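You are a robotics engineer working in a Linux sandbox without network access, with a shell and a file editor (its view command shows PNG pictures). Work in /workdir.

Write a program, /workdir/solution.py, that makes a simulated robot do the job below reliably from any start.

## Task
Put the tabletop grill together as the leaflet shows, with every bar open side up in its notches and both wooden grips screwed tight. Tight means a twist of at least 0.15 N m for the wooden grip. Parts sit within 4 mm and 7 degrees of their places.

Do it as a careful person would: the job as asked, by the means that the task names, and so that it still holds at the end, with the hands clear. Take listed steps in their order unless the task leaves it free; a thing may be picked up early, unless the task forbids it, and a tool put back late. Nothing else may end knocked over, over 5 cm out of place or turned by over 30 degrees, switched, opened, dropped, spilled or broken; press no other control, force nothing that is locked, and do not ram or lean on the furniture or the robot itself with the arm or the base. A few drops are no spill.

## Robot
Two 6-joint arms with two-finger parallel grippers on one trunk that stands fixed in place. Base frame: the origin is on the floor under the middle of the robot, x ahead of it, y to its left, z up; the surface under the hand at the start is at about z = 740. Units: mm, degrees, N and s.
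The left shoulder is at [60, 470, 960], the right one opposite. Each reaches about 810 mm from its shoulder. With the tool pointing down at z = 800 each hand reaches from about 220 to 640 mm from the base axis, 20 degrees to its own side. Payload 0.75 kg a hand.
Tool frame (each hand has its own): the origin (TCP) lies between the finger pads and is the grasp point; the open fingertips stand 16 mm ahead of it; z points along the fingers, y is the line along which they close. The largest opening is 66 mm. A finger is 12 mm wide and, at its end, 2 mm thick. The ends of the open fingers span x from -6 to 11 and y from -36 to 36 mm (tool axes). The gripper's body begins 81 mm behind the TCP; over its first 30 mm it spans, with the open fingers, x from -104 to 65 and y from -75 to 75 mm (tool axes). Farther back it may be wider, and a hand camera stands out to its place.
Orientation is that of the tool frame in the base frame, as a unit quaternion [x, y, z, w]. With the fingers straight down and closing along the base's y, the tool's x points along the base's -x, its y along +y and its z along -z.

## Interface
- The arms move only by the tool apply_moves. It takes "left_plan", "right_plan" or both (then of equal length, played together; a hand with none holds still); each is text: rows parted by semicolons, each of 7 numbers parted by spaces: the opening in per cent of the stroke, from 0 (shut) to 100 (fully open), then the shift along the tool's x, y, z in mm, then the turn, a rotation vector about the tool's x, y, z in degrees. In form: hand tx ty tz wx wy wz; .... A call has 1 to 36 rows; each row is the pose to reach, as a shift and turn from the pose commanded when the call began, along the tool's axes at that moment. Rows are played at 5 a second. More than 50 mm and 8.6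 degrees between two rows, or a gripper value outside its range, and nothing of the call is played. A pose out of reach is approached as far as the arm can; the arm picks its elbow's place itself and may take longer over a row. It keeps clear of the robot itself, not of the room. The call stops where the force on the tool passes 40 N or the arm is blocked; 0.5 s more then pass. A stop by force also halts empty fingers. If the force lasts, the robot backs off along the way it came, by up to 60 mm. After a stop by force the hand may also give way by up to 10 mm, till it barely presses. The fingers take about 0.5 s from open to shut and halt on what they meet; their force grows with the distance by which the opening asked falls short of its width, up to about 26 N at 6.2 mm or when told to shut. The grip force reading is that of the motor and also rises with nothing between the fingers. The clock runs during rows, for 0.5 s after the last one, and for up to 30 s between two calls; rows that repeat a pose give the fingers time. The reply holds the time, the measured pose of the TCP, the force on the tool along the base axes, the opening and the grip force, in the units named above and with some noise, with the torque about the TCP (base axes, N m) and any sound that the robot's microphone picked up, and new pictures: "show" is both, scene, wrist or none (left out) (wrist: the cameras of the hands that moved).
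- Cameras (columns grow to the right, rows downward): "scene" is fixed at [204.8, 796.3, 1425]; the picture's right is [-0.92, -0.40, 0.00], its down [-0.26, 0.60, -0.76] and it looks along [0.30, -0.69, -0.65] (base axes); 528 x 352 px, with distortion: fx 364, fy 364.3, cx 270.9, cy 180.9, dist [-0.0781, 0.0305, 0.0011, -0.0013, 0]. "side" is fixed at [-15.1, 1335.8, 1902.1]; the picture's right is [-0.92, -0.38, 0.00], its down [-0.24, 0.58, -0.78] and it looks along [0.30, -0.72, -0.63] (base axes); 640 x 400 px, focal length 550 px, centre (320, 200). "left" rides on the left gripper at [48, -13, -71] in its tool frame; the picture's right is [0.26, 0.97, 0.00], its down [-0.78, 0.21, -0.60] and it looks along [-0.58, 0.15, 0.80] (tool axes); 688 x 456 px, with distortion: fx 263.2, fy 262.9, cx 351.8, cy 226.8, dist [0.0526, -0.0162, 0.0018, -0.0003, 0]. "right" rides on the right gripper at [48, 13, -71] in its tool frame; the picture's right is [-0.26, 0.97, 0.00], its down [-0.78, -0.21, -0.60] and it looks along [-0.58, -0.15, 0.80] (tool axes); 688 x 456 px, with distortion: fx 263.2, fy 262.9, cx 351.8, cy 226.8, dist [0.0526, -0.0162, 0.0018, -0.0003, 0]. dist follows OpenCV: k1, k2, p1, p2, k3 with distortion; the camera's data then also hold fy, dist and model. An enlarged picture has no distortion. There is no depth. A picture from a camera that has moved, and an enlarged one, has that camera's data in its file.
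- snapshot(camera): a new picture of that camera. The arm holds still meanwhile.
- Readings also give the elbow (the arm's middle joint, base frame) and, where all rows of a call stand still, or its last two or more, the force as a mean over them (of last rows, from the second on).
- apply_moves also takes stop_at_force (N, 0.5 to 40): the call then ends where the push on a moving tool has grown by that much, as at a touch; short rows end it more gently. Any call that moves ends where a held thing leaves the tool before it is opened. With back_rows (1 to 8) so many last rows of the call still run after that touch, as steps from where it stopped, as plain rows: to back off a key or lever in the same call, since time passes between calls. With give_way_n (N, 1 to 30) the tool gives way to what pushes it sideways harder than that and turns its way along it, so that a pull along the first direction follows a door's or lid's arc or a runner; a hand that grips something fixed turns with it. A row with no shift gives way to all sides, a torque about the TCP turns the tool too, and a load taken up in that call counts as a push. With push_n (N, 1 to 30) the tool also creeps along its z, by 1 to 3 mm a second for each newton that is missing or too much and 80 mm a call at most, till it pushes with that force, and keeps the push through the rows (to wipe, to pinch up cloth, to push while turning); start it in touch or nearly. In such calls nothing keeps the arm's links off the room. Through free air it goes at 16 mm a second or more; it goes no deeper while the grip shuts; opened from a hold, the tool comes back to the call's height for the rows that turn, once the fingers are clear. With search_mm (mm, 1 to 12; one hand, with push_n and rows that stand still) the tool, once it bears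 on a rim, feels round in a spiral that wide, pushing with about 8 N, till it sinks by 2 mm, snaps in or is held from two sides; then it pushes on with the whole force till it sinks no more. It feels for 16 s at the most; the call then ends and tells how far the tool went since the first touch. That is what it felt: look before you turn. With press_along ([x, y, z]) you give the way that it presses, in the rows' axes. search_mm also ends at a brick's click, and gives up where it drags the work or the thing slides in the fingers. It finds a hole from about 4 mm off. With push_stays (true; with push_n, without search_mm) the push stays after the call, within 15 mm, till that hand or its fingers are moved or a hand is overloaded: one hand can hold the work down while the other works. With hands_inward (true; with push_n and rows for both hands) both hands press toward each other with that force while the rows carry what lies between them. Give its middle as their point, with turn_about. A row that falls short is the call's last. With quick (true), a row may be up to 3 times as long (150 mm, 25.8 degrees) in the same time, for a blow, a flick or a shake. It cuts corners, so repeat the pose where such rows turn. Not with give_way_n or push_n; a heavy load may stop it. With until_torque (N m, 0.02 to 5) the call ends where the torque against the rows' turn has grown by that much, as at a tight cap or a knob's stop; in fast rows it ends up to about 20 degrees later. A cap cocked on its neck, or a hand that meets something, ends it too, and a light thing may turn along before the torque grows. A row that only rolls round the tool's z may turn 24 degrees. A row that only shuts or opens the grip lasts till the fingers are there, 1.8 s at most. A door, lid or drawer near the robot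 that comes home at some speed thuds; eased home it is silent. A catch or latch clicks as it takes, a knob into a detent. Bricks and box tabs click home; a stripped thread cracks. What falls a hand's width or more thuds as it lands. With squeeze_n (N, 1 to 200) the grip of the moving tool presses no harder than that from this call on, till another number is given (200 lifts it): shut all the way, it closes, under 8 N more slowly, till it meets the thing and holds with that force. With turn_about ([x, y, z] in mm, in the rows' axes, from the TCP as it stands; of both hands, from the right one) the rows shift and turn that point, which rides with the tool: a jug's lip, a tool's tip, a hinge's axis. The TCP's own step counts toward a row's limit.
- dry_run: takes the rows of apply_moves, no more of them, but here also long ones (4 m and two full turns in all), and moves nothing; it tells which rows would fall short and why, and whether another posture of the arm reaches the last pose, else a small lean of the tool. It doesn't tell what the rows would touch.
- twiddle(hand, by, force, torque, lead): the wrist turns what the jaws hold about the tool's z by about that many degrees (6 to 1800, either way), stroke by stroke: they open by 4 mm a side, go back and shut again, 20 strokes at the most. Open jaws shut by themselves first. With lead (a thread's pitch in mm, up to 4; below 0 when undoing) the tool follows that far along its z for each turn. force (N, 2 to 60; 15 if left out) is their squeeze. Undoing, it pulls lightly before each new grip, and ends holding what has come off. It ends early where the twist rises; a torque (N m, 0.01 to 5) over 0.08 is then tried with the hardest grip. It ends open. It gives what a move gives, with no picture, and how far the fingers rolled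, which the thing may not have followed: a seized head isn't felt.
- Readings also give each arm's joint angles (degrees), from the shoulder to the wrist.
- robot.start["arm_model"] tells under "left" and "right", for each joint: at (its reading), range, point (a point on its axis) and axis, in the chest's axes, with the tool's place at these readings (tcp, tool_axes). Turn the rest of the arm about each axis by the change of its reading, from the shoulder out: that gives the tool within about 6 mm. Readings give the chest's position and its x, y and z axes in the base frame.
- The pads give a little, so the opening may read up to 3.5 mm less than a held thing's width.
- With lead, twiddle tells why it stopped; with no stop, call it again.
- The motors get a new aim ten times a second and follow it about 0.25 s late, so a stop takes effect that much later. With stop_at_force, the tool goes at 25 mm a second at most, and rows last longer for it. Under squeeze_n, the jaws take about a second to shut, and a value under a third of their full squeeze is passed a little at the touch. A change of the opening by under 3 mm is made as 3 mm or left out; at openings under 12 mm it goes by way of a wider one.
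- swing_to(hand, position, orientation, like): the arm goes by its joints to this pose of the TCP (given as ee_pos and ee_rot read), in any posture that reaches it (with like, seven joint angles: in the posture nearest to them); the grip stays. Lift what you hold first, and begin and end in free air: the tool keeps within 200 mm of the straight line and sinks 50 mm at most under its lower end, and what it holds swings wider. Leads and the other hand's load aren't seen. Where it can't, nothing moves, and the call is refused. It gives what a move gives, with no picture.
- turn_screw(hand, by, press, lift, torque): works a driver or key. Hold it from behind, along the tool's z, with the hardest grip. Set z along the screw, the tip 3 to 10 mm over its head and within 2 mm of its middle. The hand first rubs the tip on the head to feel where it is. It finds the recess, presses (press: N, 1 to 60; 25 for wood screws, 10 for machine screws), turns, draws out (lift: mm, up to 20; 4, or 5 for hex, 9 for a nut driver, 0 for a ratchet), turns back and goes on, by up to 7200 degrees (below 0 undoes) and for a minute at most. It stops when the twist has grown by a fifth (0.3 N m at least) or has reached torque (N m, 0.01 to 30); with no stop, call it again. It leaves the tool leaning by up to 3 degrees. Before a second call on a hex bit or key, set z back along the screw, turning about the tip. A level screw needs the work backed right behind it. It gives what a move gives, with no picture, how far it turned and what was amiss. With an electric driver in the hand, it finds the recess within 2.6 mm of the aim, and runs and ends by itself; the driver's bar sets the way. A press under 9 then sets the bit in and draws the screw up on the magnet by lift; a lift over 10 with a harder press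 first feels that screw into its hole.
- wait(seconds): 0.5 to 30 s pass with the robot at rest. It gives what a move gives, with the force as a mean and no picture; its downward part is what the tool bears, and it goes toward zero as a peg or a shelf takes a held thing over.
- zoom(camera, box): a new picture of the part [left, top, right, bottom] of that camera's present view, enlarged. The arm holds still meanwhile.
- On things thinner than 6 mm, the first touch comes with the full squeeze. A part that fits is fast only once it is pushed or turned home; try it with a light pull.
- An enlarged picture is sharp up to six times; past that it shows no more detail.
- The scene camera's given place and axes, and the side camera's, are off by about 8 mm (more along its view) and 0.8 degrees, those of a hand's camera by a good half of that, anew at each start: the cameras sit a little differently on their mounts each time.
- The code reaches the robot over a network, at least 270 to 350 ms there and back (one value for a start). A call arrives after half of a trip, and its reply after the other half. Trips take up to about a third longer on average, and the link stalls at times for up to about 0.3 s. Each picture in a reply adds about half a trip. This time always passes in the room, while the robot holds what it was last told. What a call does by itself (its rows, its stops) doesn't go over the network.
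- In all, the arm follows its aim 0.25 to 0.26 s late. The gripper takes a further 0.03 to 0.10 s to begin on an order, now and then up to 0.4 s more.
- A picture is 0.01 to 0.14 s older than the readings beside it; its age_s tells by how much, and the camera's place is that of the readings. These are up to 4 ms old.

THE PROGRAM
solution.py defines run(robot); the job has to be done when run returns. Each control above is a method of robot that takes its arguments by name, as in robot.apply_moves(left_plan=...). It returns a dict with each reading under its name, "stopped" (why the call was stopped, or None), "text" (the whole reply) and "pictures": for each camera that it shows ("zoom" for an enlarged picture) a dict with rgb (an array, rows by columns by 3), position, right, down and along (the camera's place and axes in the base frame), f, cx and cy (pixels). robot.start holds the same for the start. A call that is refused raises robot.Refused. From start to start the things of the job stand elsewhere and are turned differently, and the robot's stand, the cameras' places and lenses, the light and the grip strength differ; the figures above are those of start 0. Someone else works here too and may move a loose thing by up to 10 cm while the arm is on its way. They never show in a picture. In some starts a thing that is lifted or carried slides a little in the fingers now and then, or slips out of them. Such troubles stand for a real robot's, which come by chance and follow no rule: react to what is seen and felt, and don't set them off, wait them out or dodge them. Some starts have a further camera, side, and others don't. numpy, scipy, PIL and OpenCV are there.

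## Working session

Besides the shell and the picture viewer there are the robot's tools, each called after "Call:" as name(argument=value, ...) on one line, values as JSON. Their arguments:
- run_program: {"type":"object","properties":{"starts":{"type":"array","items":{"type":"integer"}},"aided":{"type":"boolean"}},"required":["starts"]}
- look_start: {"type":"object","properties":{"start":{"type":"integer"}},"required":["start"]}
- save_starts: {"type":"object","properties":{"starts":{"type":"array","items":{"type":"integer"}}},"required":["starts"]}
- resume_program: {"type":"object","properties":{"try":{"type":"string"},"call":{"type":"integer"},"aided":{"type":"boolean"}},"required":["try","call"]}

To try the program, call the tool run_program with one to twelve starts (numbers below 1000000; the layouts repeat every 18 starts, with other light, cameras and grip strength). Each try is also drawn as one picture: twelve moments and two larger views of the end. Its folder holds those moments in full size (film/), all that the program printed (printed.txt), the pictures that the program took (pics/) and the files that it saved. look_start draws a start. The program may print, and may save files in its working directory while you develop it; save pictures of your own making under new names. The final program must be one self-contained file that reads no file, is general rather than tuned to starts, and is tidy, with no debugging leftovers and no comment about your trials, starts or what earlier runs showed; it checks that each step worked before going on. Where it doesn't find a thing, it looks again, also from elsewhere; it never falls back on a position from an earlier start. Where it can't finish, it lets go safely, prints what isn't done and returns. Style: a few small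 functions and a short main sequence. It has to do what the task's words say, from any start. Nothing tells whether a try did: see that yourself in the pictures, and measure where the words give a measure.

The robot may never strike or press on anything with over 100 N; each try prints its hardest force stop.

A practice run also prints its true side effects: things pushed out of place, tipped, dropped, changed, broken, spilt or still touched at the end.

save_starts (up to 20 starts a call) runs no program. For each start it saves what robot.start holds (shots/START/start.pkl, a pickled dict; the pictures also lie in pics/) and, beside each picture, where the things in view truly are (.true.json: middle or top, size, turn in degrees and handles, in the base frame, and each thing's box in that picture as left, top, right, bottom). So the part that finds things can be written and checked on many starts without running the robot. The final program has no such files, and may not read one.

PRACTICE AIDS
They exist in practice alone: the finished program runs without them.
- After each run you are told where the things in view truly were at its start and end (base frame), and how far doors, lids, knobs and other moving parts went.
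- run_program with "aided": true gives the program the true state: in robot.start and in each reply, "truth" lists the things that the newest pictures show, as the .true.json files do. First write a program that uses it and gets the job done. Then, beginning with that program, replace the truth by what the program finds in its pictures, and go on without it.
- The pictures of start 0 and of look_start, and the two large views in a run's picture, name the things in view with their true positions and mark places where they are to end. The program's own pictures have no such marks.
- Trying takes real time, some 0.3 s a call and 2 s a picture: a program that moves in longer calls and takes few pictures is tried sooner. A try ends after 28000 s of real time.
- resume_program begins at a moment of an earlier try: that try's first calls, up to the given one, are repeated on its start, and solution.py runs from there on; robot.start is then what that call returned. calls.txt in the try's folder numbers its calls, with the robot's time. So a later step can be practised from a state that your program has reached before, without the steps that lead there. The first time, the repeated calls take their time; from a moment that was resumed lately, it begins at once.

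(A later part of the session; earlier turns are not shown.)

```bash
cd /workdir && cat src/f_search.py src/h_look.py
```

```text
# ---------------------------------------------------------------- searching

FAR = 650
SLACK, SEATED, ANYHOW = (0.1, 0.1, 0.1, 0.4, 0.4, 0.4), (1.5, 1.5, 1, 2, 2, 1), (6, 6, 4, 6, 6, 4)
LEVEL, FLAT = (0.02, 0.02, 2, 8, 8, 0.05), (0.7, 0.7, 4, 6, 6, 0.7)


class Relief:
    """The height of whatever stands on the table, on a grid of one millimetre."""

    def __init__(self, solids):
        self.maps = {0: np.full((1600, 1000), TABLE, np.float32)}
        for solid in sorted(solids, key=lambda solid: solid[:, 2].max()):
            cv2.fillConvexPoly(self.maps[0], cv2.convexHull(self.cells(solid)), solid[:, 2].max())

    @staticmethod
    def cells(points):
        return np.clip(points[..., :2] + (0.5, 800.5), 0, (999, 1599)).astype(np.int32)

    def room(self, points, margin=0):
        """How far each row of points could sink if all that stands there were wider by margin."""
        if margin not in self.maps:
            self.maps[margin] = cv2.dilate(self.maps[0], cv2.getStructuringElement(cv2.MORPH_ELLIPSE, (2 * margin + 1,) * 2))
        cells = self.cells(points)
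        return (points[..., 2] - self.maps[margin][cells[..., 1], cells[..., 0]]).min(-1)


def relief_of(things, solids=()):
    return Relief([carry(thing.pose, s) for thing in things if not thing.holder for s in thing.shape.solids] + list(solids))


def lowered(relief, shape, poses):
    """The poses at which a shape comes to rest when it is let down from the given ones."""
    return shift(z=-relief.room(carry(poses, shape.skin[::1 + len(shape.skin) // 60]))) @ poses


def settled(relief, shape, poses):
    """As lowered, but a long part also tips along its length until its middle lies lowest."""
    pitches = np.arange(-30, 31, 2) if shape.high[0] > 50 else np.zeros(1)
    points = carry(poses, shape.skin[::1 + len(shape.skin) // 200])
    pivots = shift(*carry(poses, shape.middle[None])[:, 0].T) @ turn("z", heading(poses))
    rooms, levers = relief.room(points[..., None, :]), carry(inv(pivots), points)[..., 0]
    sinks = np.array([(rooms - levers * np.tan(pitch * DEG)).min(1) - 0.02 * abs(pitch) for pitch in pitches])
    return shift(z=-sinks.max(0)) @ pivots @ turn("y", pitches[sinks.argmax(0)]) @ inv(pivots) @ poses


def settled_in_sight(relief, shape, poses, eye):
    """Resting poses whose middles stay about on the lines of sight to those of the given ones."""
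    for _ in range(2):
        before, after = (carry(T, shape.middle[None])[:, 0] for T in (poses, settled(relief, shape, poses)))
        poses = shift(*((eye - before) * ((after - before) / (eye - before))[:, 2:]).T) @ poses
    return settled(relief, shape, poses)


def edge_scores(picture, shape, poses, blur):
    """A rough match of many poses: it takes all edges that face the camera as seen."""
    some = slice(500 if shape.smooth.mean() > 0.5 else 200)
    ray = -(poses[:, None, :3, 3] @ poses[:, :3, :3]) - shape.points[some]
    a, b = (ray * shape.n1[some]).sum(2), (ray * shape.n2[some]).sum(2)
    facing = np.where(shape.smooth[some], a * b < 0, np.maximum(a, b) >= 0)
    points = carry(poses, shape.points[some])
    normals = picture.normals(points, shape.along[some] @ np.swapaxes(poses[:, :3, :3], 1, 2))
    return picture.rate(picture.project(points), normals * facing[..., None], blur) / (facing.mean(1) + 1e-3)


def edges_of(world, view, thing, *but):
    """The points and directions of a thing's edges that a view should show, in the camera's axes."""
    pose = world.relative(view, thing)[0]
    shown = visible(view.picture, thing.shape, pose, world.screens(view, thing, *but))
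    return carry(pose, thing.shape.points[shown]), thing.shape.along[shown] @ pose[:3, :3].T


def unexplained(world, view, *but):
    """The view's picture without the edges of the things that are known."""
    points = [np.zeros((0, 3))] + [edges_of(world, view, thing, *but)[0] for thing in world.known(*but)]
    return view.picture.without(view.picture.project(np.concatenate(points)))


def borrows(world, thing, views):
    """Whether most of the edges that speak for a thing belong to other things."""
    rates = np.zeros(2)
    for view in views:
        points, along = edges_of(world, view, thing)
        for k, picture in enumerate((view.picture, unexplained(world, view, thing)) if len(points) else ()):
            rates[k] += picture.rate(picture.project(points)[None], picture.normals(points, along)[None], 1)[0]
    return rates[1] < 0.45 * rates[0]


def contrast(picture, kind, poses):
    """How much the colour inside a thing at each pose suits it, and that round it does not."""
    middle, half = kind.core.mean(0), np.ptp(kind.core, axis=0) / 2 + 12 + kind.shape.radius / 6
    rim = middle + half * np.delete(block((-1, 0, 1), (-1, 0, 1), [0]), 4, 0)
    return picture.tint(carry(poses, kind.core), kind.tint) - 0.5 * picture.tint(carry(poses, rim), kind.tint)


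def starting_poses(world, view, kind, relief, area):
    """Resting poses within an area (x, y, radius) at which the picture has the colour of a kind of thing."""
    picture, back, middle, radius = view.picture, inv(camera_of(view)), kind.core.mean(0), kind.shape.radius
    x, y = grid(*(c + np.arange(-area[2], area[2], 3 + radius / 40) for c in area[:2]))
    spots = np.column_stack([x, y, middle[2] - relief.room(np.column_stack([x, y, 0 * x])[:, None])])[(x > 185) & (x < 850)]
    probes = [[0, 0, 0]] if radius < 150 else circle(0, 0, 0, 20, 6)
    spots = spots[picture.tint(carry(back, spots[:, None] + probes), kind.tint) > (0.05 if radius < 150 else -0.3)]
    spots = spots[unhidden(picture, carry(back, spots), world.screens(view))]
    yaws = np.arange(0, 360, max(3.6, 400 / radius))
    turns = np.concatenate([turn("z", yaws[yaws < 360 / (len(kind.spins) if stance[2, 2] > 0.9 else 1)]) @ stance
                            for stance in kind.stances]) @ shift(*-middle)
    poses = [turns[:0]]
    for level in (spots[:, 2] < TABLE + middle[2] + 20, spots[:, 2] >= TABLE + middle[2] + 20):
        if level.any():
            tints = np.array([contrast(picture, kind, back @ shift(*spots[level].T) @ T) for T in turns])
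            j, i = np.unravel_index(np.argsort(-(tints + 0.2 * RANDOM.random(tints.shape)).ravel())[:3000], tints.shape)
            poses.append(shift(*spots[level][i].T) @ turns[j])
    return np.concatenate(poses)


def guesses(world, view, kind, area):
    """A few unlike resting poses that suit the picture's colours and unexplained edges best."""
    picture, back, shape = unexplained(world, view), inv(camera_of(view)), kind.shape
    relief = relief_of(world.known() if kind.grasps else [])
    poses, found = starting_poses(world, view, kind, relief, area), []
    scale = picture.focal[0] / norm(carry(back, np.array([[*area[:2], TABLE]])))
    for size in (3, 2, 1, 1) if len(poses) else ():
        poses = np.concatenate([settled_in_sight(relief, shape, some, inv(back)[:3, 3]) for some in batches(poses)])
        scores = np.concatenate([edge_scores(picture, shape, some, np.ceil(size * scale * 2.5) / 2) for some in batches(back @ poses)])
        found = distinct(poses, scores * (1 + picture.tint(carry(back @ poses, kind.core), kind.tint)), shape, 8 * size, 12 / size)
        pivots = np.repeat([pose @ shift(*shape.middle) for _, pose in found], 60, 0)
        steps = RANDOM.normal(size=(4, len(pivots))) * size * (np.arange(len(pivots)) % 60 > 0)
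        places = shift(*pivots[:, :3, 3].T)
        poses = shift(*steps[:2] * 0.7) @ places @ turn("z", steps[2] * 50 / shape.radius) @ inv(places) @ pivots
        poses = poses @ shift(steps[3] * shape.high[0] / 25) @ shift(*-shape.middle)
    return found[:3]


def distinct(poses, scores, shape, count, apart):
    """The best poses with their scores, leaving out those close to a better one."""
    ends = carry(poses, np.array([shape.middle, shape.high]))
    scores, found = scores.copy(), []
    while len(found) < count and scores.max() > -9:
        best = scores.argmax()
        found.append((scores[best], poses[best]))
        scores[norm(ends - ends[best], axis=2).max(1) < apart] = -9
    return found


def shows_much(world, view, thing):
    pose = world.relative(view, thing)[0]
    return norm(pose[:3, 3]) < FAR and len(edges_of(world, view, thing)[0]) > 0.35 * len(thing.shape.seen_from(inv(pose)[:3, 3]))


def confirm(world, thing, pose, spread, views, needed):
    """Places a thing and refines its pose in the views; returns the evidence for it, if so many of them bear it out.
    Close views count most. A pose that is unusual, or in the air, counts less."""
    world.put(thing, pose, spread)
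    marks, kind = [], thing.kind
    for view in views:
        fit = shows_much(world, view, thing) and world.fit(view, thing, SLACK)
        if fit:
            tint = view.picture.tint(carry(fit.pose, kind.core)[None], kind.tint)[0]
            marks.append((fit.count, fit.quality, tint, view.picture.focal[0] / norm(fit.pose[:3, 3])))
            if fit.quality > 0.8 * kind.least:
                world.learn(view, thing, fit)
    count, quality, tint, scale = np.reshape(marks, (-1, 4)).T
    if (quality > kind.least).sum() < needed or tint.mean() < 0 or count @ (quality - kind.least) < 0 or overlaps(world, thing):
        return 0
    evidence = (count * scale / scale.mean()) @ (quality - 0.8 * kind.least)
    if not kind.grasps or spread is SEATED:
        return evidence
    floats = relief_of(world.known(thing)).room(carry(thing.pose, thing.shape.skin), 2) > 3
    return 0 if borrows(world, thing, views) else evidence * 0.9 ** sum([spread is ANYHOW, pose[2, 2] < 0.8, floats, floats])


def overlaps(world, thing):
    """Whether a thing would take the room of another of its own sort, part or board."""
    points = carry(thing.pose, thing.shape.skin[::10])
    for other in world.known(thing):
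        own = carry(inv(other.where()), points)
        if bool(other.kind.grasps) == bool(thing.kind.grasps) and ((own > other.shape.low) & (own < other.shape.high)).all(1).mean() > 0.15:
            return True
    return False


def hunt(world, thing, trials, views, needed=1, least=0):
    """Settles on the best of the trials, each a pose, its spread and the view to begin with. True if one suits."""
    thing.pose = None
    before = world.save()
    best = (least, before)
    for pose, spread, first in trials:
        evidence = confirm(world, thing, pose, spread, [first] + [view for view in views if view is not first], needed)
        if evidence > best[0]:
            best = (evidence, world.save())
        world.restore(before)
    world.restore(best[1])
    return thing.pose is not None


def lies_flat(relief, shape, poses):
    """Whether all that is under a shape is level with its underside."""
    points = carry(poses, shape.skin[::1 + len(shape.skin) // 60])
    points[..., 2] = points[..., 2].min(-1, keepdims=True)
    return abs(relief.room(points[..., None, :])).max(-1) < 1.5


def leeway(relief, kind, pose):
    """How far the true pose may be from a guess at which a thing rests."""
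    return LEVEL if not kind.grasps else FLAT if lies_flat(relief, kind.shape, pose) else ANYHOW


def trials_in(world, views, kind, area):
    relief = relief_of(world.known())
    found = [(score, pose, view) for view in views for score, pose in guesses(world, view, kind, area)]
    found.sort(key=lambda guess: -guess[0])
    return [(pose, leeway(relief, kind, pose), view) for score, pose, view in found
            if score > (0.6 if kind.grasps else 0.35) * found[0][0]]


def observe(world, view):
    """Refines the known things that a view shows, and returns those that it bears out."""
    matched = []
    for thing in world.known():
        fit = norm(world.relative(view, thing)[0][:3, 3]) < FAR and world.fit(view, thing, SLACK)
        if fit and fit.count > 25 and fit.quality > thing.kind.least:
            world.learn(view, thing, fit, (2, 2, 2, 3, 3, 2) if thing.kind.grasps else (0, 0, 1, 3, 3, 0))
            matched.append(thing)
            thing.misses = 0
        elif fit and fit.count > 60 and shows_much(world, view, thing):
            thing.misses += 1
    return matched


# ---------------------------------------------------------------- looking

def viewpoint(world, arm, points, distances, elevations, unlike, thing=None):
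    """Joint angles from which a hand camera sees the points well, and from another side than the directions unlike."""
    count, centre, other = 4000, points.mean(0), world.other(arm)
    azimuth, spin = RANDOM.uniform(-180, 180, (2, count))
    distance, elevation, pitch = (RANDOM.uniform(*ends, count) for ends in (distances, elevations, (14, 28)))
    cameras = (shift(*centre) @ turn("z", azimuth) @ turn("y", 90 - elevation) @ shift(z=distance) @ turn("x", 180)
               @ turn("z", spin) @ turn("x", -pitch))
    q = arm.joints(cameras @ inv(arm.lens()))
    costs = abs(q - arm.q).max(1) / 300 + abs(q[:, 3]) / 200 + distance / 500
    for direction in unlike:
        costs += np.maximum(0, unit(cameras[:, :3, 3] - centre) @ direction) ** 3
    costs[(joint_room(q) < 3) | (arm_gap(arm, q, other, other.q) < 25)] = np.inf
    relief, best = obstacles(world), (np.inf, None)
    for k in np.argsort(costs)[:150]:
        if costs[k] < best[0] and relief.room(carry(arm.tool(q[k]), bulk(arm)), 10) > 25:
            view = View(arm.sample, arm, q[k], arm.width)
            seen = unhidden(view.picture, carry(inv(camera_of(view)), points), world.screens(view, thing))
            cost = costs[k] + 3 * (1 - len(seen) / len(points))
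            if cost < best[0] and way(world, arm, q[k], relief):
                best = (cost, q[k])
    return best[1]


def take_picture(world, arm, points=None):
    """A picture by a hand camera, enlarged round the points if some are given."""
    order(world, "wait", seconds=0.5)
    if points is None:
        data = world.robot.snapshot(camera=arm.name)["pictures"][arm.name]
    else:
        pixels = arm.sample.project(carry(inv(arm.tool() @ arm.lens()), points)).clip(0, arm.sample.size)
        size = arm.sample.size * np.clip(((np.ptp(pixels, axis=0) + 24) / arm.sample.size).max(), 0.2, 0.9)
        corner = ((pixels.min(0) + pixels.max(0) - size) / 2).clip(0, arm.sample.size - size)
        data = world.robot.zoom(camera=arm.name, box=np.r_[corner, corner + size].round().tolist())["pictures"]["zoom"]
    return View(Picture(data, arm.cast), arm, inverse(arm.side, shift(*-arm.bias) @ arm.given_tool(data)), arm.width)


def sight(view, point):
    return unit(camera_of(view)[:3, 3] - point)


def look_over(world, arm, area, earlier, enlarge=True):
    """A list with a view of an area (x, y, radius) from another side than the earlier views; empty if there is none."""
    points = np.concatenate([circle(*area[:2], 0, share * area[2], 8)[1:] for share in (0.5, 1)])
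    points[:, 2] = np.maximum(TABLE + 20, 3 - relief_of(world.known()).room(points[:, None], 10))
    unlike = [sight(view, points.mean(0)) for view in earlier]
    q = viewpoint(world, arm, points, (1.2 * area[2] + 120, 1.6 * area[2] + 240), (45, 85), unlike)
    if q is None:
        return []
    travel(world, arm, q)
    return [take_picture(world, arm, np.concatenate([points, points - (0, 0, 25)]) if enlarge else None)]


def looker(world, y):
    """The arm on that side, unless its hand is full."""
    arm = world.arms[int(y < 0)]
    return world.other(arm) if arm.held and abs(y) < 250 else arm


def free_seats(world, kind):
    """Places made for a kind of part, on the boards or in the grill."""
    boards = [(world.box, kind.seats), (world.rack, RACK_SEATS if kind is GRILL_BAR else ()),
              (world.board, HOLDER_SEATS if kind is NOTCHED_BEARER else PEG_SEATS if kind is WOODEN_GRIP else ())]
    seats = [board.pose @ seat for board, seats in boards if board.pose is not None for seat in seats]
    return [seat for seat in seats if not any(is_at(thing, seat, 10) for thing in world.known() if thing.kind is kind)]


def is_at(thing, place, within):
    """Whether a thing sits within so many millimetres, and twice as many degrees, of a place."""
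    if thing.pose is None or thing.holder:
        return False
    step = step_of(inv(place @ shift(*thing.shape.middle)) @ thing.pose @ thing.kind.spins @ shift(*thing.shape.middle))
    ends = step[:, :3] * np.maximum(0.5, np.array([0, 1, 1]) * thing.shape.high[0] * DEG) * (1, 1, len(thing.kind.spins) < 3)
    gaps = np.maximum(norm(step[:, 3:] * (0.8, 0.8, 1), axis=1), norm(ends, axis=1))
    return bool(((gaps < within) & (abs(step[:, 2]) < 20)).any())


def verify(world, thing, guess, views):
    """Takes two closer looks from other sides at what may be a thing. True if two views agree on its pose."""
    kind, centre, close = thing.kind, carry(guess, thing.shape.middle[None])[0], []
    for _ in range(2):
        for view in look_over(world, looker(world, centre[1]), (*centre[:2], thing.shape.radius + 25), views[-1:] + close):
            close.append(view)
            observe(world, view)
    relief = relief_of(world.known() if kind.grasps else [])
    turns = (turn("z", heading(guess)) @ BOTH_WAYS[:, None] @ kind.stances).reshape(-1, 4, 4)
    poses = [guess, *settled(relief, thing.shape, shift(*centre) @ turns @ shift(*-thing.shape.middle))]
    trials = [(pose, leeway(relief, kind, pose), view) for view in close[:1] for pose in poses]
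    return hunt(world, thing, trials + trials_in(world, close, kind, (*centre[:2], 60)), close + views, needed=2)


def discover(world, thing, views, area):
    """Tries to find a lost thing anywhere in an area of the last view. True if it is found."""
    before = world.save()
    if not hunt(world, thing, trials_in(world, views[-1:], thing.kind, area), views):
        return False
    guess = thing.pose
    world.restore(before)
    return verify(world, thing, guess, views)


def search(world, things, views, area):
    """Tries to find lost things in the views, first in their seats and then anywhere in an area."""
    for anywhere in (False, True):
        failed = []
        for thing in things:
            if thing.pose is None and thing.kind.name not in failed:
                seats = [(seat, SEATED, view) for view in views[-1:] for seat in free_seats(world, thing.kind)]
                if not (discover(world, thing, views, area) if anywhere else hunt(world, thing, seats, views)):
                    failed.append(thing.kind.name)


def find(world, things):
    """Looks for lost things round where they were last, each place from two sides, and then all over the table."""
    places = [(*place, 170) for place in dict.fromkeys(thing.last for thing in things if thing.pose is None)]
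    everywhere = [(x, y, 170) for x in (340, 560) for y in range(-500, 501, 200)]
    everywhere.sort(key=lambda area: min((np.hypot(area[0] - x, area[1] - y) for x, y, _ in places), default=0))
    for area in places + everywhere:
        arm, views = looker(world, area[1]), []
        for _ in range(2):
            if all(thing.pose is not None for thing in things):
                return
            for view in look_over(world, arm, area, views):
                views.append(view)
                observe(world, view)
                search(world, things, views, (*area[:2], area[2] + 60))


def relocate(world, thing, guesses, views):
    """Finds a thing anew: at one of the guesses (pose, spread), in the views, or by looking round. What is on it goes along."""
    riders = [(part, inv(thing.pose) @ part.pose) for part in world.riders(thing)]
    for lost in [thing] + [part for part, _ in riders]:
        lost.lose()
    for view in views:
        observe(world, view)
    if not hunt(world, thing, [(*guess, view) for view in views[-1:] for guess in guesses], views):
        search(world, [thing], views, (*thing.last, 150))
        find(world, [thing])
    if thing.pose is None:
        raise Trouble(f"the {thing.kind.name} is not to be seen")
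    for part, pose in riders:
        world.put(part, thing.pose @ pose, SEATED)


def reexamine(world, thing, earlier):
    """Takes a close look at a thing that has not shown where it should, and looks for it if it is not there."""
    close = look_over(world, looker(world, thing.pose[1, 3]), (*thing.pose[:2, 3], min(170, thing.shape.radius + 25)), earlier)
    if close and thing not in observe(world, close[0]):
        relocate(world, thing, [(thing.pose, ANYHOW if thing.kind.grasps else LEVEL)], close)


def inspect(world):
    """Looks at the grill from two sides."""
    views, shown, matched = [], [], []
    for arm in world.arms:
        for view in look_over(world, arm, (*world.box.pose[:2, 3], 150), views):
            views.append(view)
            matched += observe(world, view)
            shown += [part for part in world.riders(world.box) if shows_much(world, view, part)]
    for thing in [world.box] + world.riders(world.box):
        if thing not in matched and (thing in shown or thing is world.box):
            reexamine(world, thing, views)


def find_boards(world, views):
    """The boards are told apart by what lies on them. That also matches one place on, or turned, so the bare outline decides."""
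    mix_ups = {world.rack: (RACK, shift(y=[-30, 0, 30])),
               world.board: (BOARD, [*shift(y=[-38, 0, 38]), *shift(y=[112, 150, 188]) @ turn("z", 180)])}
    for board in (world.box, world.rack, world.board):
        before, kind = world.save(), board.kind
        if board.pose is None and hunt(world, board, trials_in(world, views, kind, (500, 0, 560)), views, least=200):
            if board in mix_ups:
                bare, steps = mix_ups[board]
                trials = [(board.pose @ step, LEVEL, view) for view in views if shows_much(world, view, board) for step in steps]
                world.restore(before)
                board.kind = kind._replace(shape=bare, tint=ANY_COLOUR)
                if not hunt(world, board, trials, views):
                    board.kind = kind
    return all(board.pose is not None for board in world.things[:3])


def survey(world):
    """Learns how the cameras sit and finds the firebox, the boards and the parts."""
    world.barriers = [block((150, 999), (-800, 800), (TABLE, 860)), block((620, 999), (-800, 800), (TABLE, 1010))]
    for arm in world.arms:
        swing(world, arm, HOME)
    views = []
    for attempt in range(3):
        for arm in world.arms:
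            own = [view for view in views if view.arm is arm]
            for y in (0, 380, 0, 330):
                own += look_over(world, arm, (480, -y * arm.side, 170), own[-2::-2], enlarge=False)
            views = [view for view in views if view.arm is not arm] + own
            if world.box.pose is None:
                world.learn_mount(arm, [view.picture for view in own])
        if find_boards(world, views):
            break
    if world.box.pose is None:
        raise Trouble("the firebox is not to be seen")
    world.barriers = leaflet_room(world.box)
    world.table = table_top(world, views)
    parts = world.things[3:]
    for thing in parts:
        hunt(world, thing, [(seat, SEATED, views[0]) for seat in free_seats(world, thing.kind)[len(thing.kind.seats):]], views)
        board = world.rack if thing.kind is GRILL_BAR else world.board
        thing.last = thing.last if board.pose is None else tuple(board.pose[:2, 3])
    find(world, parts)


def table_top(world, views):
    """Points that are surely on the table: under the boards, and from there to its near edge, where that shows."""
    corners = np.concatenate([carry(board.pose, board.shape.corners)[:, :2] for board in world.known()])
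    xs, scores = corners[:, 0].min() - np.arange(0, 160, 2), 0
    for view in views:
        picture, back = unexplained(world, view), inv(camera_of(view))
        points = carry(back, block(xs, np.arange(-550, 551, 10), [TABLE])).reshape(len(xs), -1, 3)
        normals = picture.normals(points, back[:3, 1]) * picture.shows(points)[..., None]
        scores = scores + picture.rate(picture.project(points), normals, 1.5)
    edge = xs[np.argmax(scores > max(0.25, 0.8 * scores.max()))]
    return np.concatenate([corners, np.column_stack([np.full(len(corners), edge), corners[:, 1]])])


def leaflet_room(box):
    """Steps that enclose the leaflet, which leans back behind the firebox."""
    x, y = carry(box.pose, FIREBOX.corners)[:, 0].max() + 55, box.pose[1, 3]
    return [block((x + 30 * k, 999), (y - 250, y + 250), (TABLE, TABLE + 52 * (k + 1))) for k in range(5)]
```

```bash
cd /workdir && cat src/a_geom.py dev/lg.sh dev/rp.py && grep -n "STOPPED" runs/025_start*/log.txt | grep -v -i "torque" | cut -c1-220
```

```text
"""Puts the tabletop grill together with two arms, guided by the hand cameras.

Every thing is a union of convex solids. Its edges are matched in the pictures, and one Kalman filter
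keeps the places of the things together with the errors of the arms. Units: mm, degrees, N.
"""
import collections
import contextlib
import copy
import functools
import itertools

import cv2
import numpy as np
from numpy.linalg import inv, norm, solve
from scipy import ndimage
from scipy.spatial import ConvexHull
from scipy.spatial.transform import Rotation

TABLE = 740.0
DEG = np.pi / 180
RANDOM = np.random.default_rng(0)

Fit = collections.namedtuple("Fit", "pose quality count information pull")


# ---------------------------------------------------------------- frames and arm kinematics

def shift(x=0.0, y=0.0, z=0.0):
    p = np.stack(np.broadcast_arrays(x, y, z), -1)
    T = np.tile(np.eye(4), p.shape[:-1] + (1, 1))
    T[..., :3, 3] = p
    return T


def turn(axis, degrees):
    a = np.radians(degrees)
    i, j = {"x": (1, 2), "y": (2, 0), "z": (0, 1)}[axis]
    T = np.tile(np.eye(4), np.shape(a) + (1, 1))
    T[..., i, i] = T[..., j, j] = np.cos(a)
    T[..., j, i], T[..., i, j] = np.sin(a), -np.sin(a)
    return T


def frame(step):
    """The frame for a rotation vector followed by a shift (six numbers)."""
    step = np.asarray(step, float)
    T = shift(*step.T[3:])
    T[..., :3, :3] = Rotation.from_rotvec(step[..., :3] * DEG).as_matrix()
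    return T


def step_of(T):
    return np.concatenate([Rotation.from_matrix(T[..., :3, :3]).as_rotvec() / DEG, T[..., :3, 3]], -1)


def adjoint(T):
    """Carries a small step from the axes of T into the axes that T is given in."""
    R = T[:3, :3]
    return np.block([[R, np.zeros((3, 3))], [np.cross(T[:3, 3], R.T).T * DEG, R]])


def carry(T, points):
    return points @ np.swapaxes(T[..., :3, :3], -1, -2) + T[..., None, :3, 3]


def unit(v):
    return v / (norm(v, axis=-1, keepdims=True) + 1e-12)


def heading(T):
    return np.degrees(np.arctan2(T[..., 1, 0], T[..., 0, 0]))


def batches(rows):
    return np.array_split(rows, 1 + len(rows) // 300)


def grid(*axes):
    return [a.ravel() for a in np.meshgrid(*axes, indexing="ij")]


UPPER_ARM, FOREARM, HAND = np.array([59.55, 0, 300]), 300.0, 199.74
JOINT_LOW = np.array([-100, -95, 31, -168, 12, -170])
JOINT_HIGH = np.array([100, 68, 165, 168, 122, 170])


def shoulder(side):
    """side is 1 for the right arm and -1 for the left one."""
    return np.array([60, -470 * side, 960.0])


def links(side, q):
    """The frames after each of the six joints; the last one is the tool."""
    q = np.moveaxis(q, -1, 0)
    steps = [shift(*shoulder(side)) @ turn("z", side * q[0]), turn("y", q[1]), shift(*UPPER_ARM) @ turn("y", q[2]),
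             shift(z=FOREARM) @ turn("z", side * q[3]), turn("y", q[4]), shift(z=HAND) @ turn("z", side * q[5])]
    return list(itertools.accumulate(steps, np.matmul))


def forward(side, q):
    return links(side, q)[-1]


def jacobian(side, q):
    """Columns: the step in base axes that one degree of each joint makes."""
    axes = zip(links(side, q), (2, 1, 1, 2, 1, 2))
    return np.column_stack([adjoint(T)[:, k] * (side if k == 2 else 1) for T, k in axes])


def inverse(side, T):
    """Joint angles for tool poses; where these are out of reach the tool falls short, with the elbow past its limit."""
    x, y, z = np.moveaxis(T[..., :3, 3] - HAND * T[..., :3, 2] - shoulder(side), -1, 0)
    upper, crook = norm(UPPER_ARM), np.degrees(np.arctan2(UPPER_ARM[0], UPPER_ARM[2]))
    bend = np.arccos(np.clip((x * x + y * y + z * z - upper ** 2 - FOREARM ** 2) / (2 * upper * FOREARM), -1, 0.96))
    waist = np.degrees(np.arctan2(y, x))
    lean = np.degrees(np.arctan2(np.hypot(x, y), z) - np.arctan2(FOREARM * np.sin(bend), upper + FOREARM * np.cos(bend)))
    W = turn("y", -lean - bend / DEG) @ turn("z", -waist) @ T
    wrist = np.degrees([side * np.arctan2(W[..., 1, 2], W[..., 0, 2]), np.arccos(np.clip(W[..., 2, 2], -1, 1)),
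                        side * np.arctan2(W[..., 2, 1], -W[..., 2, 0])])
    return np.stack([side * waist, lean - crook, bend / DEG + crook, *wrist], -1)


def joint_room(q):
    """Degrees left to the nearest joint limit; negative beyond it."""
    return np.minimum(q - JOINT_LOW, JOINT_HIGH - q).min(-1)


def camera_mount(side):
    quaternion = (0.19172, 0.24915, -0.75234, -0.5789) if side > 0 else (0.24915, 0.19172, -0.5789, -0.75234)
    return frame([*Rotation.from_quat(quaternion).as_rotvec() / DEG, 48.2, 12.6 * side, -70.8])


#!/bin/bash
# lg.sh run_start from to [width]: log lines of calls from..to
awk -v a=$2 -v b=$3 '{n=substr($0,2,4)+0} n>=a && n<=b' /workdir/runs/$1/log.txt | cut -c1-${4:-170}
# offline replay of the pictures of a run, with poses from its log
import re
def parse(run):
    d=f'/workdir/runs/{run}/'; s=int(run.split('start')[1])
    calls=[int(l.split()[0]) for l in open(d+'calls.txt') if l.split()[-1] in('snapshot','zoom')]
    files=[f for f in sorted(glob.glob(d+'pics/*.json'),key=lambda f:int(f.split('/')[-1].split('_')[0])) if not f.split('/')[-1].startswith('000') and 'true' not in f]
    assert len(calls)==len(files),(len(calls),len(files))
    L=open(d+'log.txt').read().splitlines()
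    who={int(m[1]):m[2] for l in L for m in [re.search(r'see (\d+) (\w+)',l)] if m}
    start=pickle.load(open(f'/workdir/shots/{s}/start.pkl','rb'))
    arms=[Arm(n,start) for n in('left','right')]
    kinds=[BOX,PARTS_BOARD,BAR_RACK]+[k for k in LEAFLET_ORDER for _ in k.seats]
    w=World(None,arms,[Thing(k) for k in kinds]); w.board.kind=PARTS_BOARD._replace(shape=BOARD,tint=ANY_COLOUR); w.rack.kind=BAR_RACK._replace(shape=RACK,tint=ANY_COLOUR)
    def view(n):
        f=files[calls.index(n)]; data=json.load(open(f)); data['rgb']=cv2.imread(f[:-4]+'png')[...,::-1].copy()
        a=arms[(who.get(n) or f.split('_')[-1][:-5])=='right']
        v=View(Picture(data,a.cast),a,inverse(a.side,shift(*-a.bias)@a.given_tool(data)),66); v.picture.n=n; return v
    def state(n):
        for a in arms:
            a.q=HOME.copy(); a.errors=np.array(next(m[1] for l in L for m in [re.search(r'\] '+a.name+r' \[(.*)\]',l)] if m).split(),float)
            w.doubt[a.slot,a.slot]=a.first_doubt()*0.03
        for t in w.things: t.pose=None
        for l in L:
            m=re.match(r'\[\s*(\d+)\s+\d+\] (FOUND|relocated|PUT|pick) [a-z]+(\d+) c=\[(.*?)\] yaw=(\S+) tilt=(\S+)',l)
            if m and (int(m[1])<n or m[2]=='FOUND'):
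                t=w.things[int(m[3])]
                if float(m[6])<10 and m[2]!='pick':
                    w.put(t,shift(*map(float,m[4].split()))@turn('z',float(m[5]))@shift(*-t.shape.middle),(.02,.02,.5,2,2,.05) if not t.kind.grasps else SEATED)
                else: t.pose=None
        w.table=np.concatenate([carry(b.pose,b.shape.corners)[:,:2] for b in w.things[:3] if b.pose is not None]); w.barriers=leaflet_room(w.box)
        return w
    return calls,view,state
runs/025_start72/log.txt:188:[ 162   347] STOPPED apply_moves stopped in row 1 (right hand): the force on the tool passed its limit at 40 N (the readings are from after the stop); the commanded pose is now the measured o
runs/025_start72/log.txt:912:[ 536  1085] STOPPED apply_moves stopped in row 4 (right hand): the held thing left the tool; the commanded pose is now the measured one
runs/025_start72/log.txt:1190:[ 680  1383] STOPPED apply_moves stopped in row 1 (right hand): the force on the tool passed its limit at 40 N (the readings are from after the stop); the commanded pose is now the measured 
runs/025_start72/log.txt:1316:[ 742  1471] STOPPED apply_moves stopped in row 2 (left hand): the force on the tool passed its limit at 52 N (the readings are from after the stop); the commanded pose is now the measured o
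runs/025_start72/log.txt:1939:[1043  1910] STOPPED apply_moves stopped in row 5 (left hand): the held thing left the tool; the commanded pose is now the measured one
runs/025_start73/log.txt:241:[ 199   460] STOPPED apply_moves stopped in row 1 (right hand): the force on the tool passed its limit at 40 N (the readings are from after the stop); the commanded pose is now the measured o
runs/025_start82/log.txt:431:[ 361   711] STOPPED apply_moves stopped in row 5 (right hand): the held thing left the tool; the commanded pose is now the measured one
runs/025_start87/log.txt:336:[ 279   626] STOPPED apply_moves stopped in row 1 (right hand): the force on the tool passed its limit at 44 N (the readings are from after the stop); the commanded pose is now the measured o
runs/025_start87/log.txt:679:[ 446   959] STOPPED apply_moves stopped in row 6 (left hand): the held thing left the tool; the commanded pose is now the measured one
```

```bash
cd /workdir && dev/lg.sh 025_start73 190 204 230; echo; cat src/k_drag.py
```

```text
[ 190   446]     move right 7 err [ 3.11 -0.55  0.39] 0.59 dq [-0.04  0.28 -0.66 -0.41  0.   -0.1 ] F [-12.0, -3.9, -3.6] w 65.9
[ 192   447]   see 192 right f442 firebox0:825/0.81/0.9 board1:26/1.00/0.1 pan3:399/0.93/0.2 cup4:88/0.93/0.1 bearer6:33/0.94/0.1 bar9:266/0.75/0.1 bar12:162/0.99/0.4 bar13:196/0.96/0.1 grip16:97/0.92/0.1
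[ 192   447] route gutter5 1.2 right [  0.  -0.   0.   0. -10.  -6.] goal
[ 192   447] pick gutter5 c=[ 435.7 -379.4  756.4] yaw=3.0 tilt=0.1
[ 193   452]     move right 7 err [0.98 0.22 0.78] 0.28 dq [ 0.09  0.03 -0.23 -0.21  0.14 -0.01] F [3.0, 0.8, 4.8] w 65.9
[ 195   453]   see 195 right f275 firebox0:29/0.98/0.1 board1:61/0.98/0.1 gutter5:265/0.99/0.6 bearer6:51/0.95/0.1 bearer7:104/0.97/0.2 grip15:95/0.90/0.3
[ 196   457]     move right 6 err [-0.42  0.31  0.81] 0.66 dq [ 0.02 -0.17  0.1   0.11  0.05  0.6 ] F [-1.4, 0.1, 7.6] w 26.3
[ 197   458]     nudge right moved [ 0.5  -1.19 -0.52] err [ 0.12 -0.88  4.5 ] max 0.9 elbow 112 F [-4.0, -0.6, 16.5]
[ 198   459]     nudge right moved [ 2.31  0.78 -0.28] err [ 2.6  -0.09  7.91] max 2.7 elbow 112 F [-10.4, -4.9, 29.2]
[ 199   460] STOPPED apply_moves stopped in row 1 (right hand): the force on the tool passed its limit at 40 N (the readings are from after the stop); the commanded pose is now the measured one
[ 199   460]   text apply_moves ['stops so far: 1, the hardest at 40 N', 'stopped in row 1 (right hand): the force on the tool passed its limit at 40 N (the readings are from after the stop); the commanded pose is now the measured
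[ 199   460] TROUBLE stopped in row 1 (right hand): the force on the tool passed its limit at 40 N (the readings are from after the stop); the commanded pose is now the measured one
[ 200   462]   text apply_moves ['stops so far: 1, the hardest at 40 N']
[ 201   464]   text apply_moves ['stops so far: 1, the hardest at 40 N']
[ 201   464]     move right 6 err [-1.62 -0.43 -2.68] 0.49 dq [ 0.    0.35  0.08 -0.03  0.06  0.03] F [-0.9, 0.1, -7.1] w 19.1
[ 202   466]   text apply_moves ['stops so far: 1, the hardest at 40 N']
[ 202   466]     move right 4 err [-1.82  0.16 -2.48] 0.63 dq [-0.01  0.32  0.07  0.23  0.21 -0.24] F [-2.6, -0.9, -7.1] w 65.9
[ 202   466] route gutter5 1.4 right [  0.  -0.   0.   0. -10.  -6.] goal
[ 202   466] pick gutter5 c=[ 435.9 -379.8  756.4] yaw=3.0 tilt=0.1
[ 203   468]   text swing_to ['stops so far: 1, the hardest at 40 N']
[ 204   469]   text apply_moves ['stops so far: 1, the hardest at 40 N']
[ 204   469]     move right 2 err [0.81 0.06 0.84] 0.32 dq [-0.01  0.01 -0.22 -0.02  0.18  0.32] F [3.3, 1.2, 4.5] w 65.9

# ---------------------------------------------------------------- drawing the firebox within reach

WALL_SPOTS = np.concatenate([shift(block((-75, 0, 75), (-70.5, 70.5), [0])[:, 0], block((-75, 0, 75), (-53, 88), [0])[:, 1], 83),
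                             shift(*block((-120.5, 120.5), (-12.5, 47.5), [83]).T) @ turn("z", 90)])
FOOTPRINT = np.concatenate([block(np.linspace(-190, 190, 21), (-102.5, 102.5), [0]), block((-190, 190), np.arange(-82, 83, 20.5), [0])])
FEET = block((-165, 165), (-77.5, 77.5), [0])
GYRATION = 130


def remoteness(points):
    """The distances of points from the left and the right shoulder, seen from above."""
    return np.array([norm((points - shoulder(side))[..., :2], axis=-1) for side in (-1, 1)])


def stretches(world, kind, poses):
    """How far the arm on the parts' side, and the other one, must stretch to each seat; a hand may lean along a long part."""
    slide = 0 if kind.spins is ALL_ROUND else 105
    distances = remoteness(carry(poses[..., None, :, :] @ kind.seats, block((-slide, slide), [0], [0]))).min(-1)
    return distances[::-1] if np.median([thing.last[1] for thing in world.things if thing.kind is kind]) < 0 else distances


def shortfall(world, poses, margin=0):
    """How far the seats lie out of reach, and the feet off the table, at each pose of the firebox.
    Bearers and bars change hands in a seat only."""
    total = 2 * np.maximum(0, world.table[:, 0].min() + margin - 3 - carry(poses, FEET)[..., 0].min(-1))
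    for kind in LEAFLET_ORDER:
        excess = np.maximum(0, stretches(world, kind, poses) + margin - 570)
        total += excess.min(0).max(-1) * (2 if kind is WOODEN_GRIP else 0.5)
        if kind is NOTCHED_BEARER or kind is GRILL_BAR:
            total += excess.max(0).min(-1)
    return total


def drag_map(world):
    """A function that tells of poses of the firebox how crowded it is there, and how far out of reach.
    In passing one corner may jut out over the table's edge, but never two."""
    start, edge = world.box.pose, world.table[:, 0].min()
    taken = obstacles(world, world.box, *world.riders(world.box)).maps[0] > TABLE
    gaps = ndimage.distance_transform_edt(~taken) - ndimage.distance_transform_edt(taken)
    low, step = np.array([-100, start[0, 3] - 250, start[1, 3] - 200]), np.array([4, 10, 10])
    spots = shift(*grid(low[1] + 10 * np.arange(32), low[2] + 10 * np.arange(41)), TABLE).reshape(32, 41, 4, 4)
    maps = np.zeros((2, 51, 32, 41))
    for k in range(51):
        poses = spots @ turn("z", heading(start) + low[0] + 4 * k)
        cells = Relief.cells(carry(poses, FOOTPRINT))
        juts = np.maximum(0, edge + 8 - np.sort(carry(poses, block((-190, 190), (-102.5, 102.5), [0]))[..., 0]))
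        crowding = (np.maximum(0, 22 - gaps[cells[..., 1], cells[..., 0]].min(-1)) / 5) ** 2
        maps[:, k] = crowding + juts[..., 0] / 8 + (juts[..., 1] / 3) ** 2, shortfall(world, poses, 15)

    def look_up(poses):
        places = np.column_stack([heading(poses @ inv(start)), poses[:, :2, 3]])
        return [ndimage.map_coordinates(m, ((places - low) / step).T, order=1, cval=1e4) for m in maps]

    return look_up


def trailed(poses, points, pulls):
    """The poses of the firebox after a point of it is drawn by a short pull; it trails like a cart."""
    levers = points - poses[:, :3, 3]
    angles = np.cross(levers, pulls)[:, 2] / (GYRATION ** 2 + (levers[:, :2] ** 2).sum(1)) / DEG
    return shift(*(points + pulls).T) @ turn("z", angles) @ shift(*-points.T) @ poses


def plan_drag(world):
    """A beam search over runs of straight pulls at the walls; returns the first pull's spot and end pose."""
    look_up, pulls = drag_map(world), circle(0, 0, 0, 12, 16)[1:]
    poses, costs, firsts = world.box.pose[None], np.zeros(1), None
    best = (3 * look_up(poses)[1][0], None, None)
    for _ in range(5):
        run, spot, pull = grid(np.arange(len(poses)), np.arange(len(WALL_SPOTS)), np.arange(len(pulls)))
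        pose, cost, ends = poses[run], costs[run] + 25, []
        points = (pose @ WALL_SPOTS[spot])[:, :3, 3]
        for k in range(7):
            pose = trailed(pose, points + k * pulls[pull], pulls[pull])
            crowding, lacking = look_up(pose)
            cost = cost + 2 + crowding + np.maximum(0, remoteness(points + k * pulls[pull]).min(0) - 575) ** 2 / 50
            ends.append((pose, cost, cost + 3 * lacking + 2 * crowding, run, spot))
        pose, cost, total, run, spot = (np.concatenate(column) for column in zip(*ends[1:]))
        order = np.argsort(total)[:8000]
        cells = np.column_stack([heading(pose[order]) / 6, pose[order, :2, 3] / 22]).round()
        keep = order[np.sort(np.unique(cells, axis=0, return_index=True)[1])[:120]]
        poses, costs = pose[keep], cost[keep]
        firsts = [firsts[run[k]] if firsts else (WALL_SPOTS[spot[k]], pose[k]) for k in keep]
        best = min(best, (total[keep[0]], *firsts[0]), key=lambda plan: plan[0])
    return best[1:]


def drag(world, spot, target):
    """Pinches the firebox's wall at a spot and draws it toward a pose."""
    box, relief = world.box, obstacles(world, world.box)
    grasps = [grasp._replace(tool=spot @ spin @ grasp.tool) for grasp in pinches([0], [0], 0, 18, 3) for spin in BOTH_WAYS]
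    arm, grasp = min(itertools.product(world.arms, grasps), key=lambda way: way[1].cost + best_tools(
        way[0], BOX, np.array([box.pose, target]), way[1], relief)[1].clip(0, (np.inf, 30)).sum())
    close_on(world, box, arm, grasp)
    try:
        follow(world, arm, line(arm, arm.tool(), target @ grasp.tool, 6))
        settle(world, arm, target @ grasp.tool, FINGERTIPS, 5)
    finally:
        tip = shift(*(arm.tool() @ shift(4, 0, 16))[:2, 3])
        guesses = [tip @ turn("z", angle) @ shift(*-(target @ spot)[:2, 3]) @ target for angle in (0, -5, 5, -10, 10)]
        let_go(world, arm, grasp.opening)
        relocate(world, box, [(guess, LEVEL) for guess in guesses], look_over(world, arm, (*target[:2, 3], 170), [], enlarge=False))


def draw_near(world):
    """Slides the firebox over the table until the hands can reach all its seats."""
    for _ in range(10):
        spot, target = plan_drag(world) if shortfall(world, world.box.pose) else (None, None)
        if spot is None:
            return
        with attempt(world):
            drag(world, spot, target)
```

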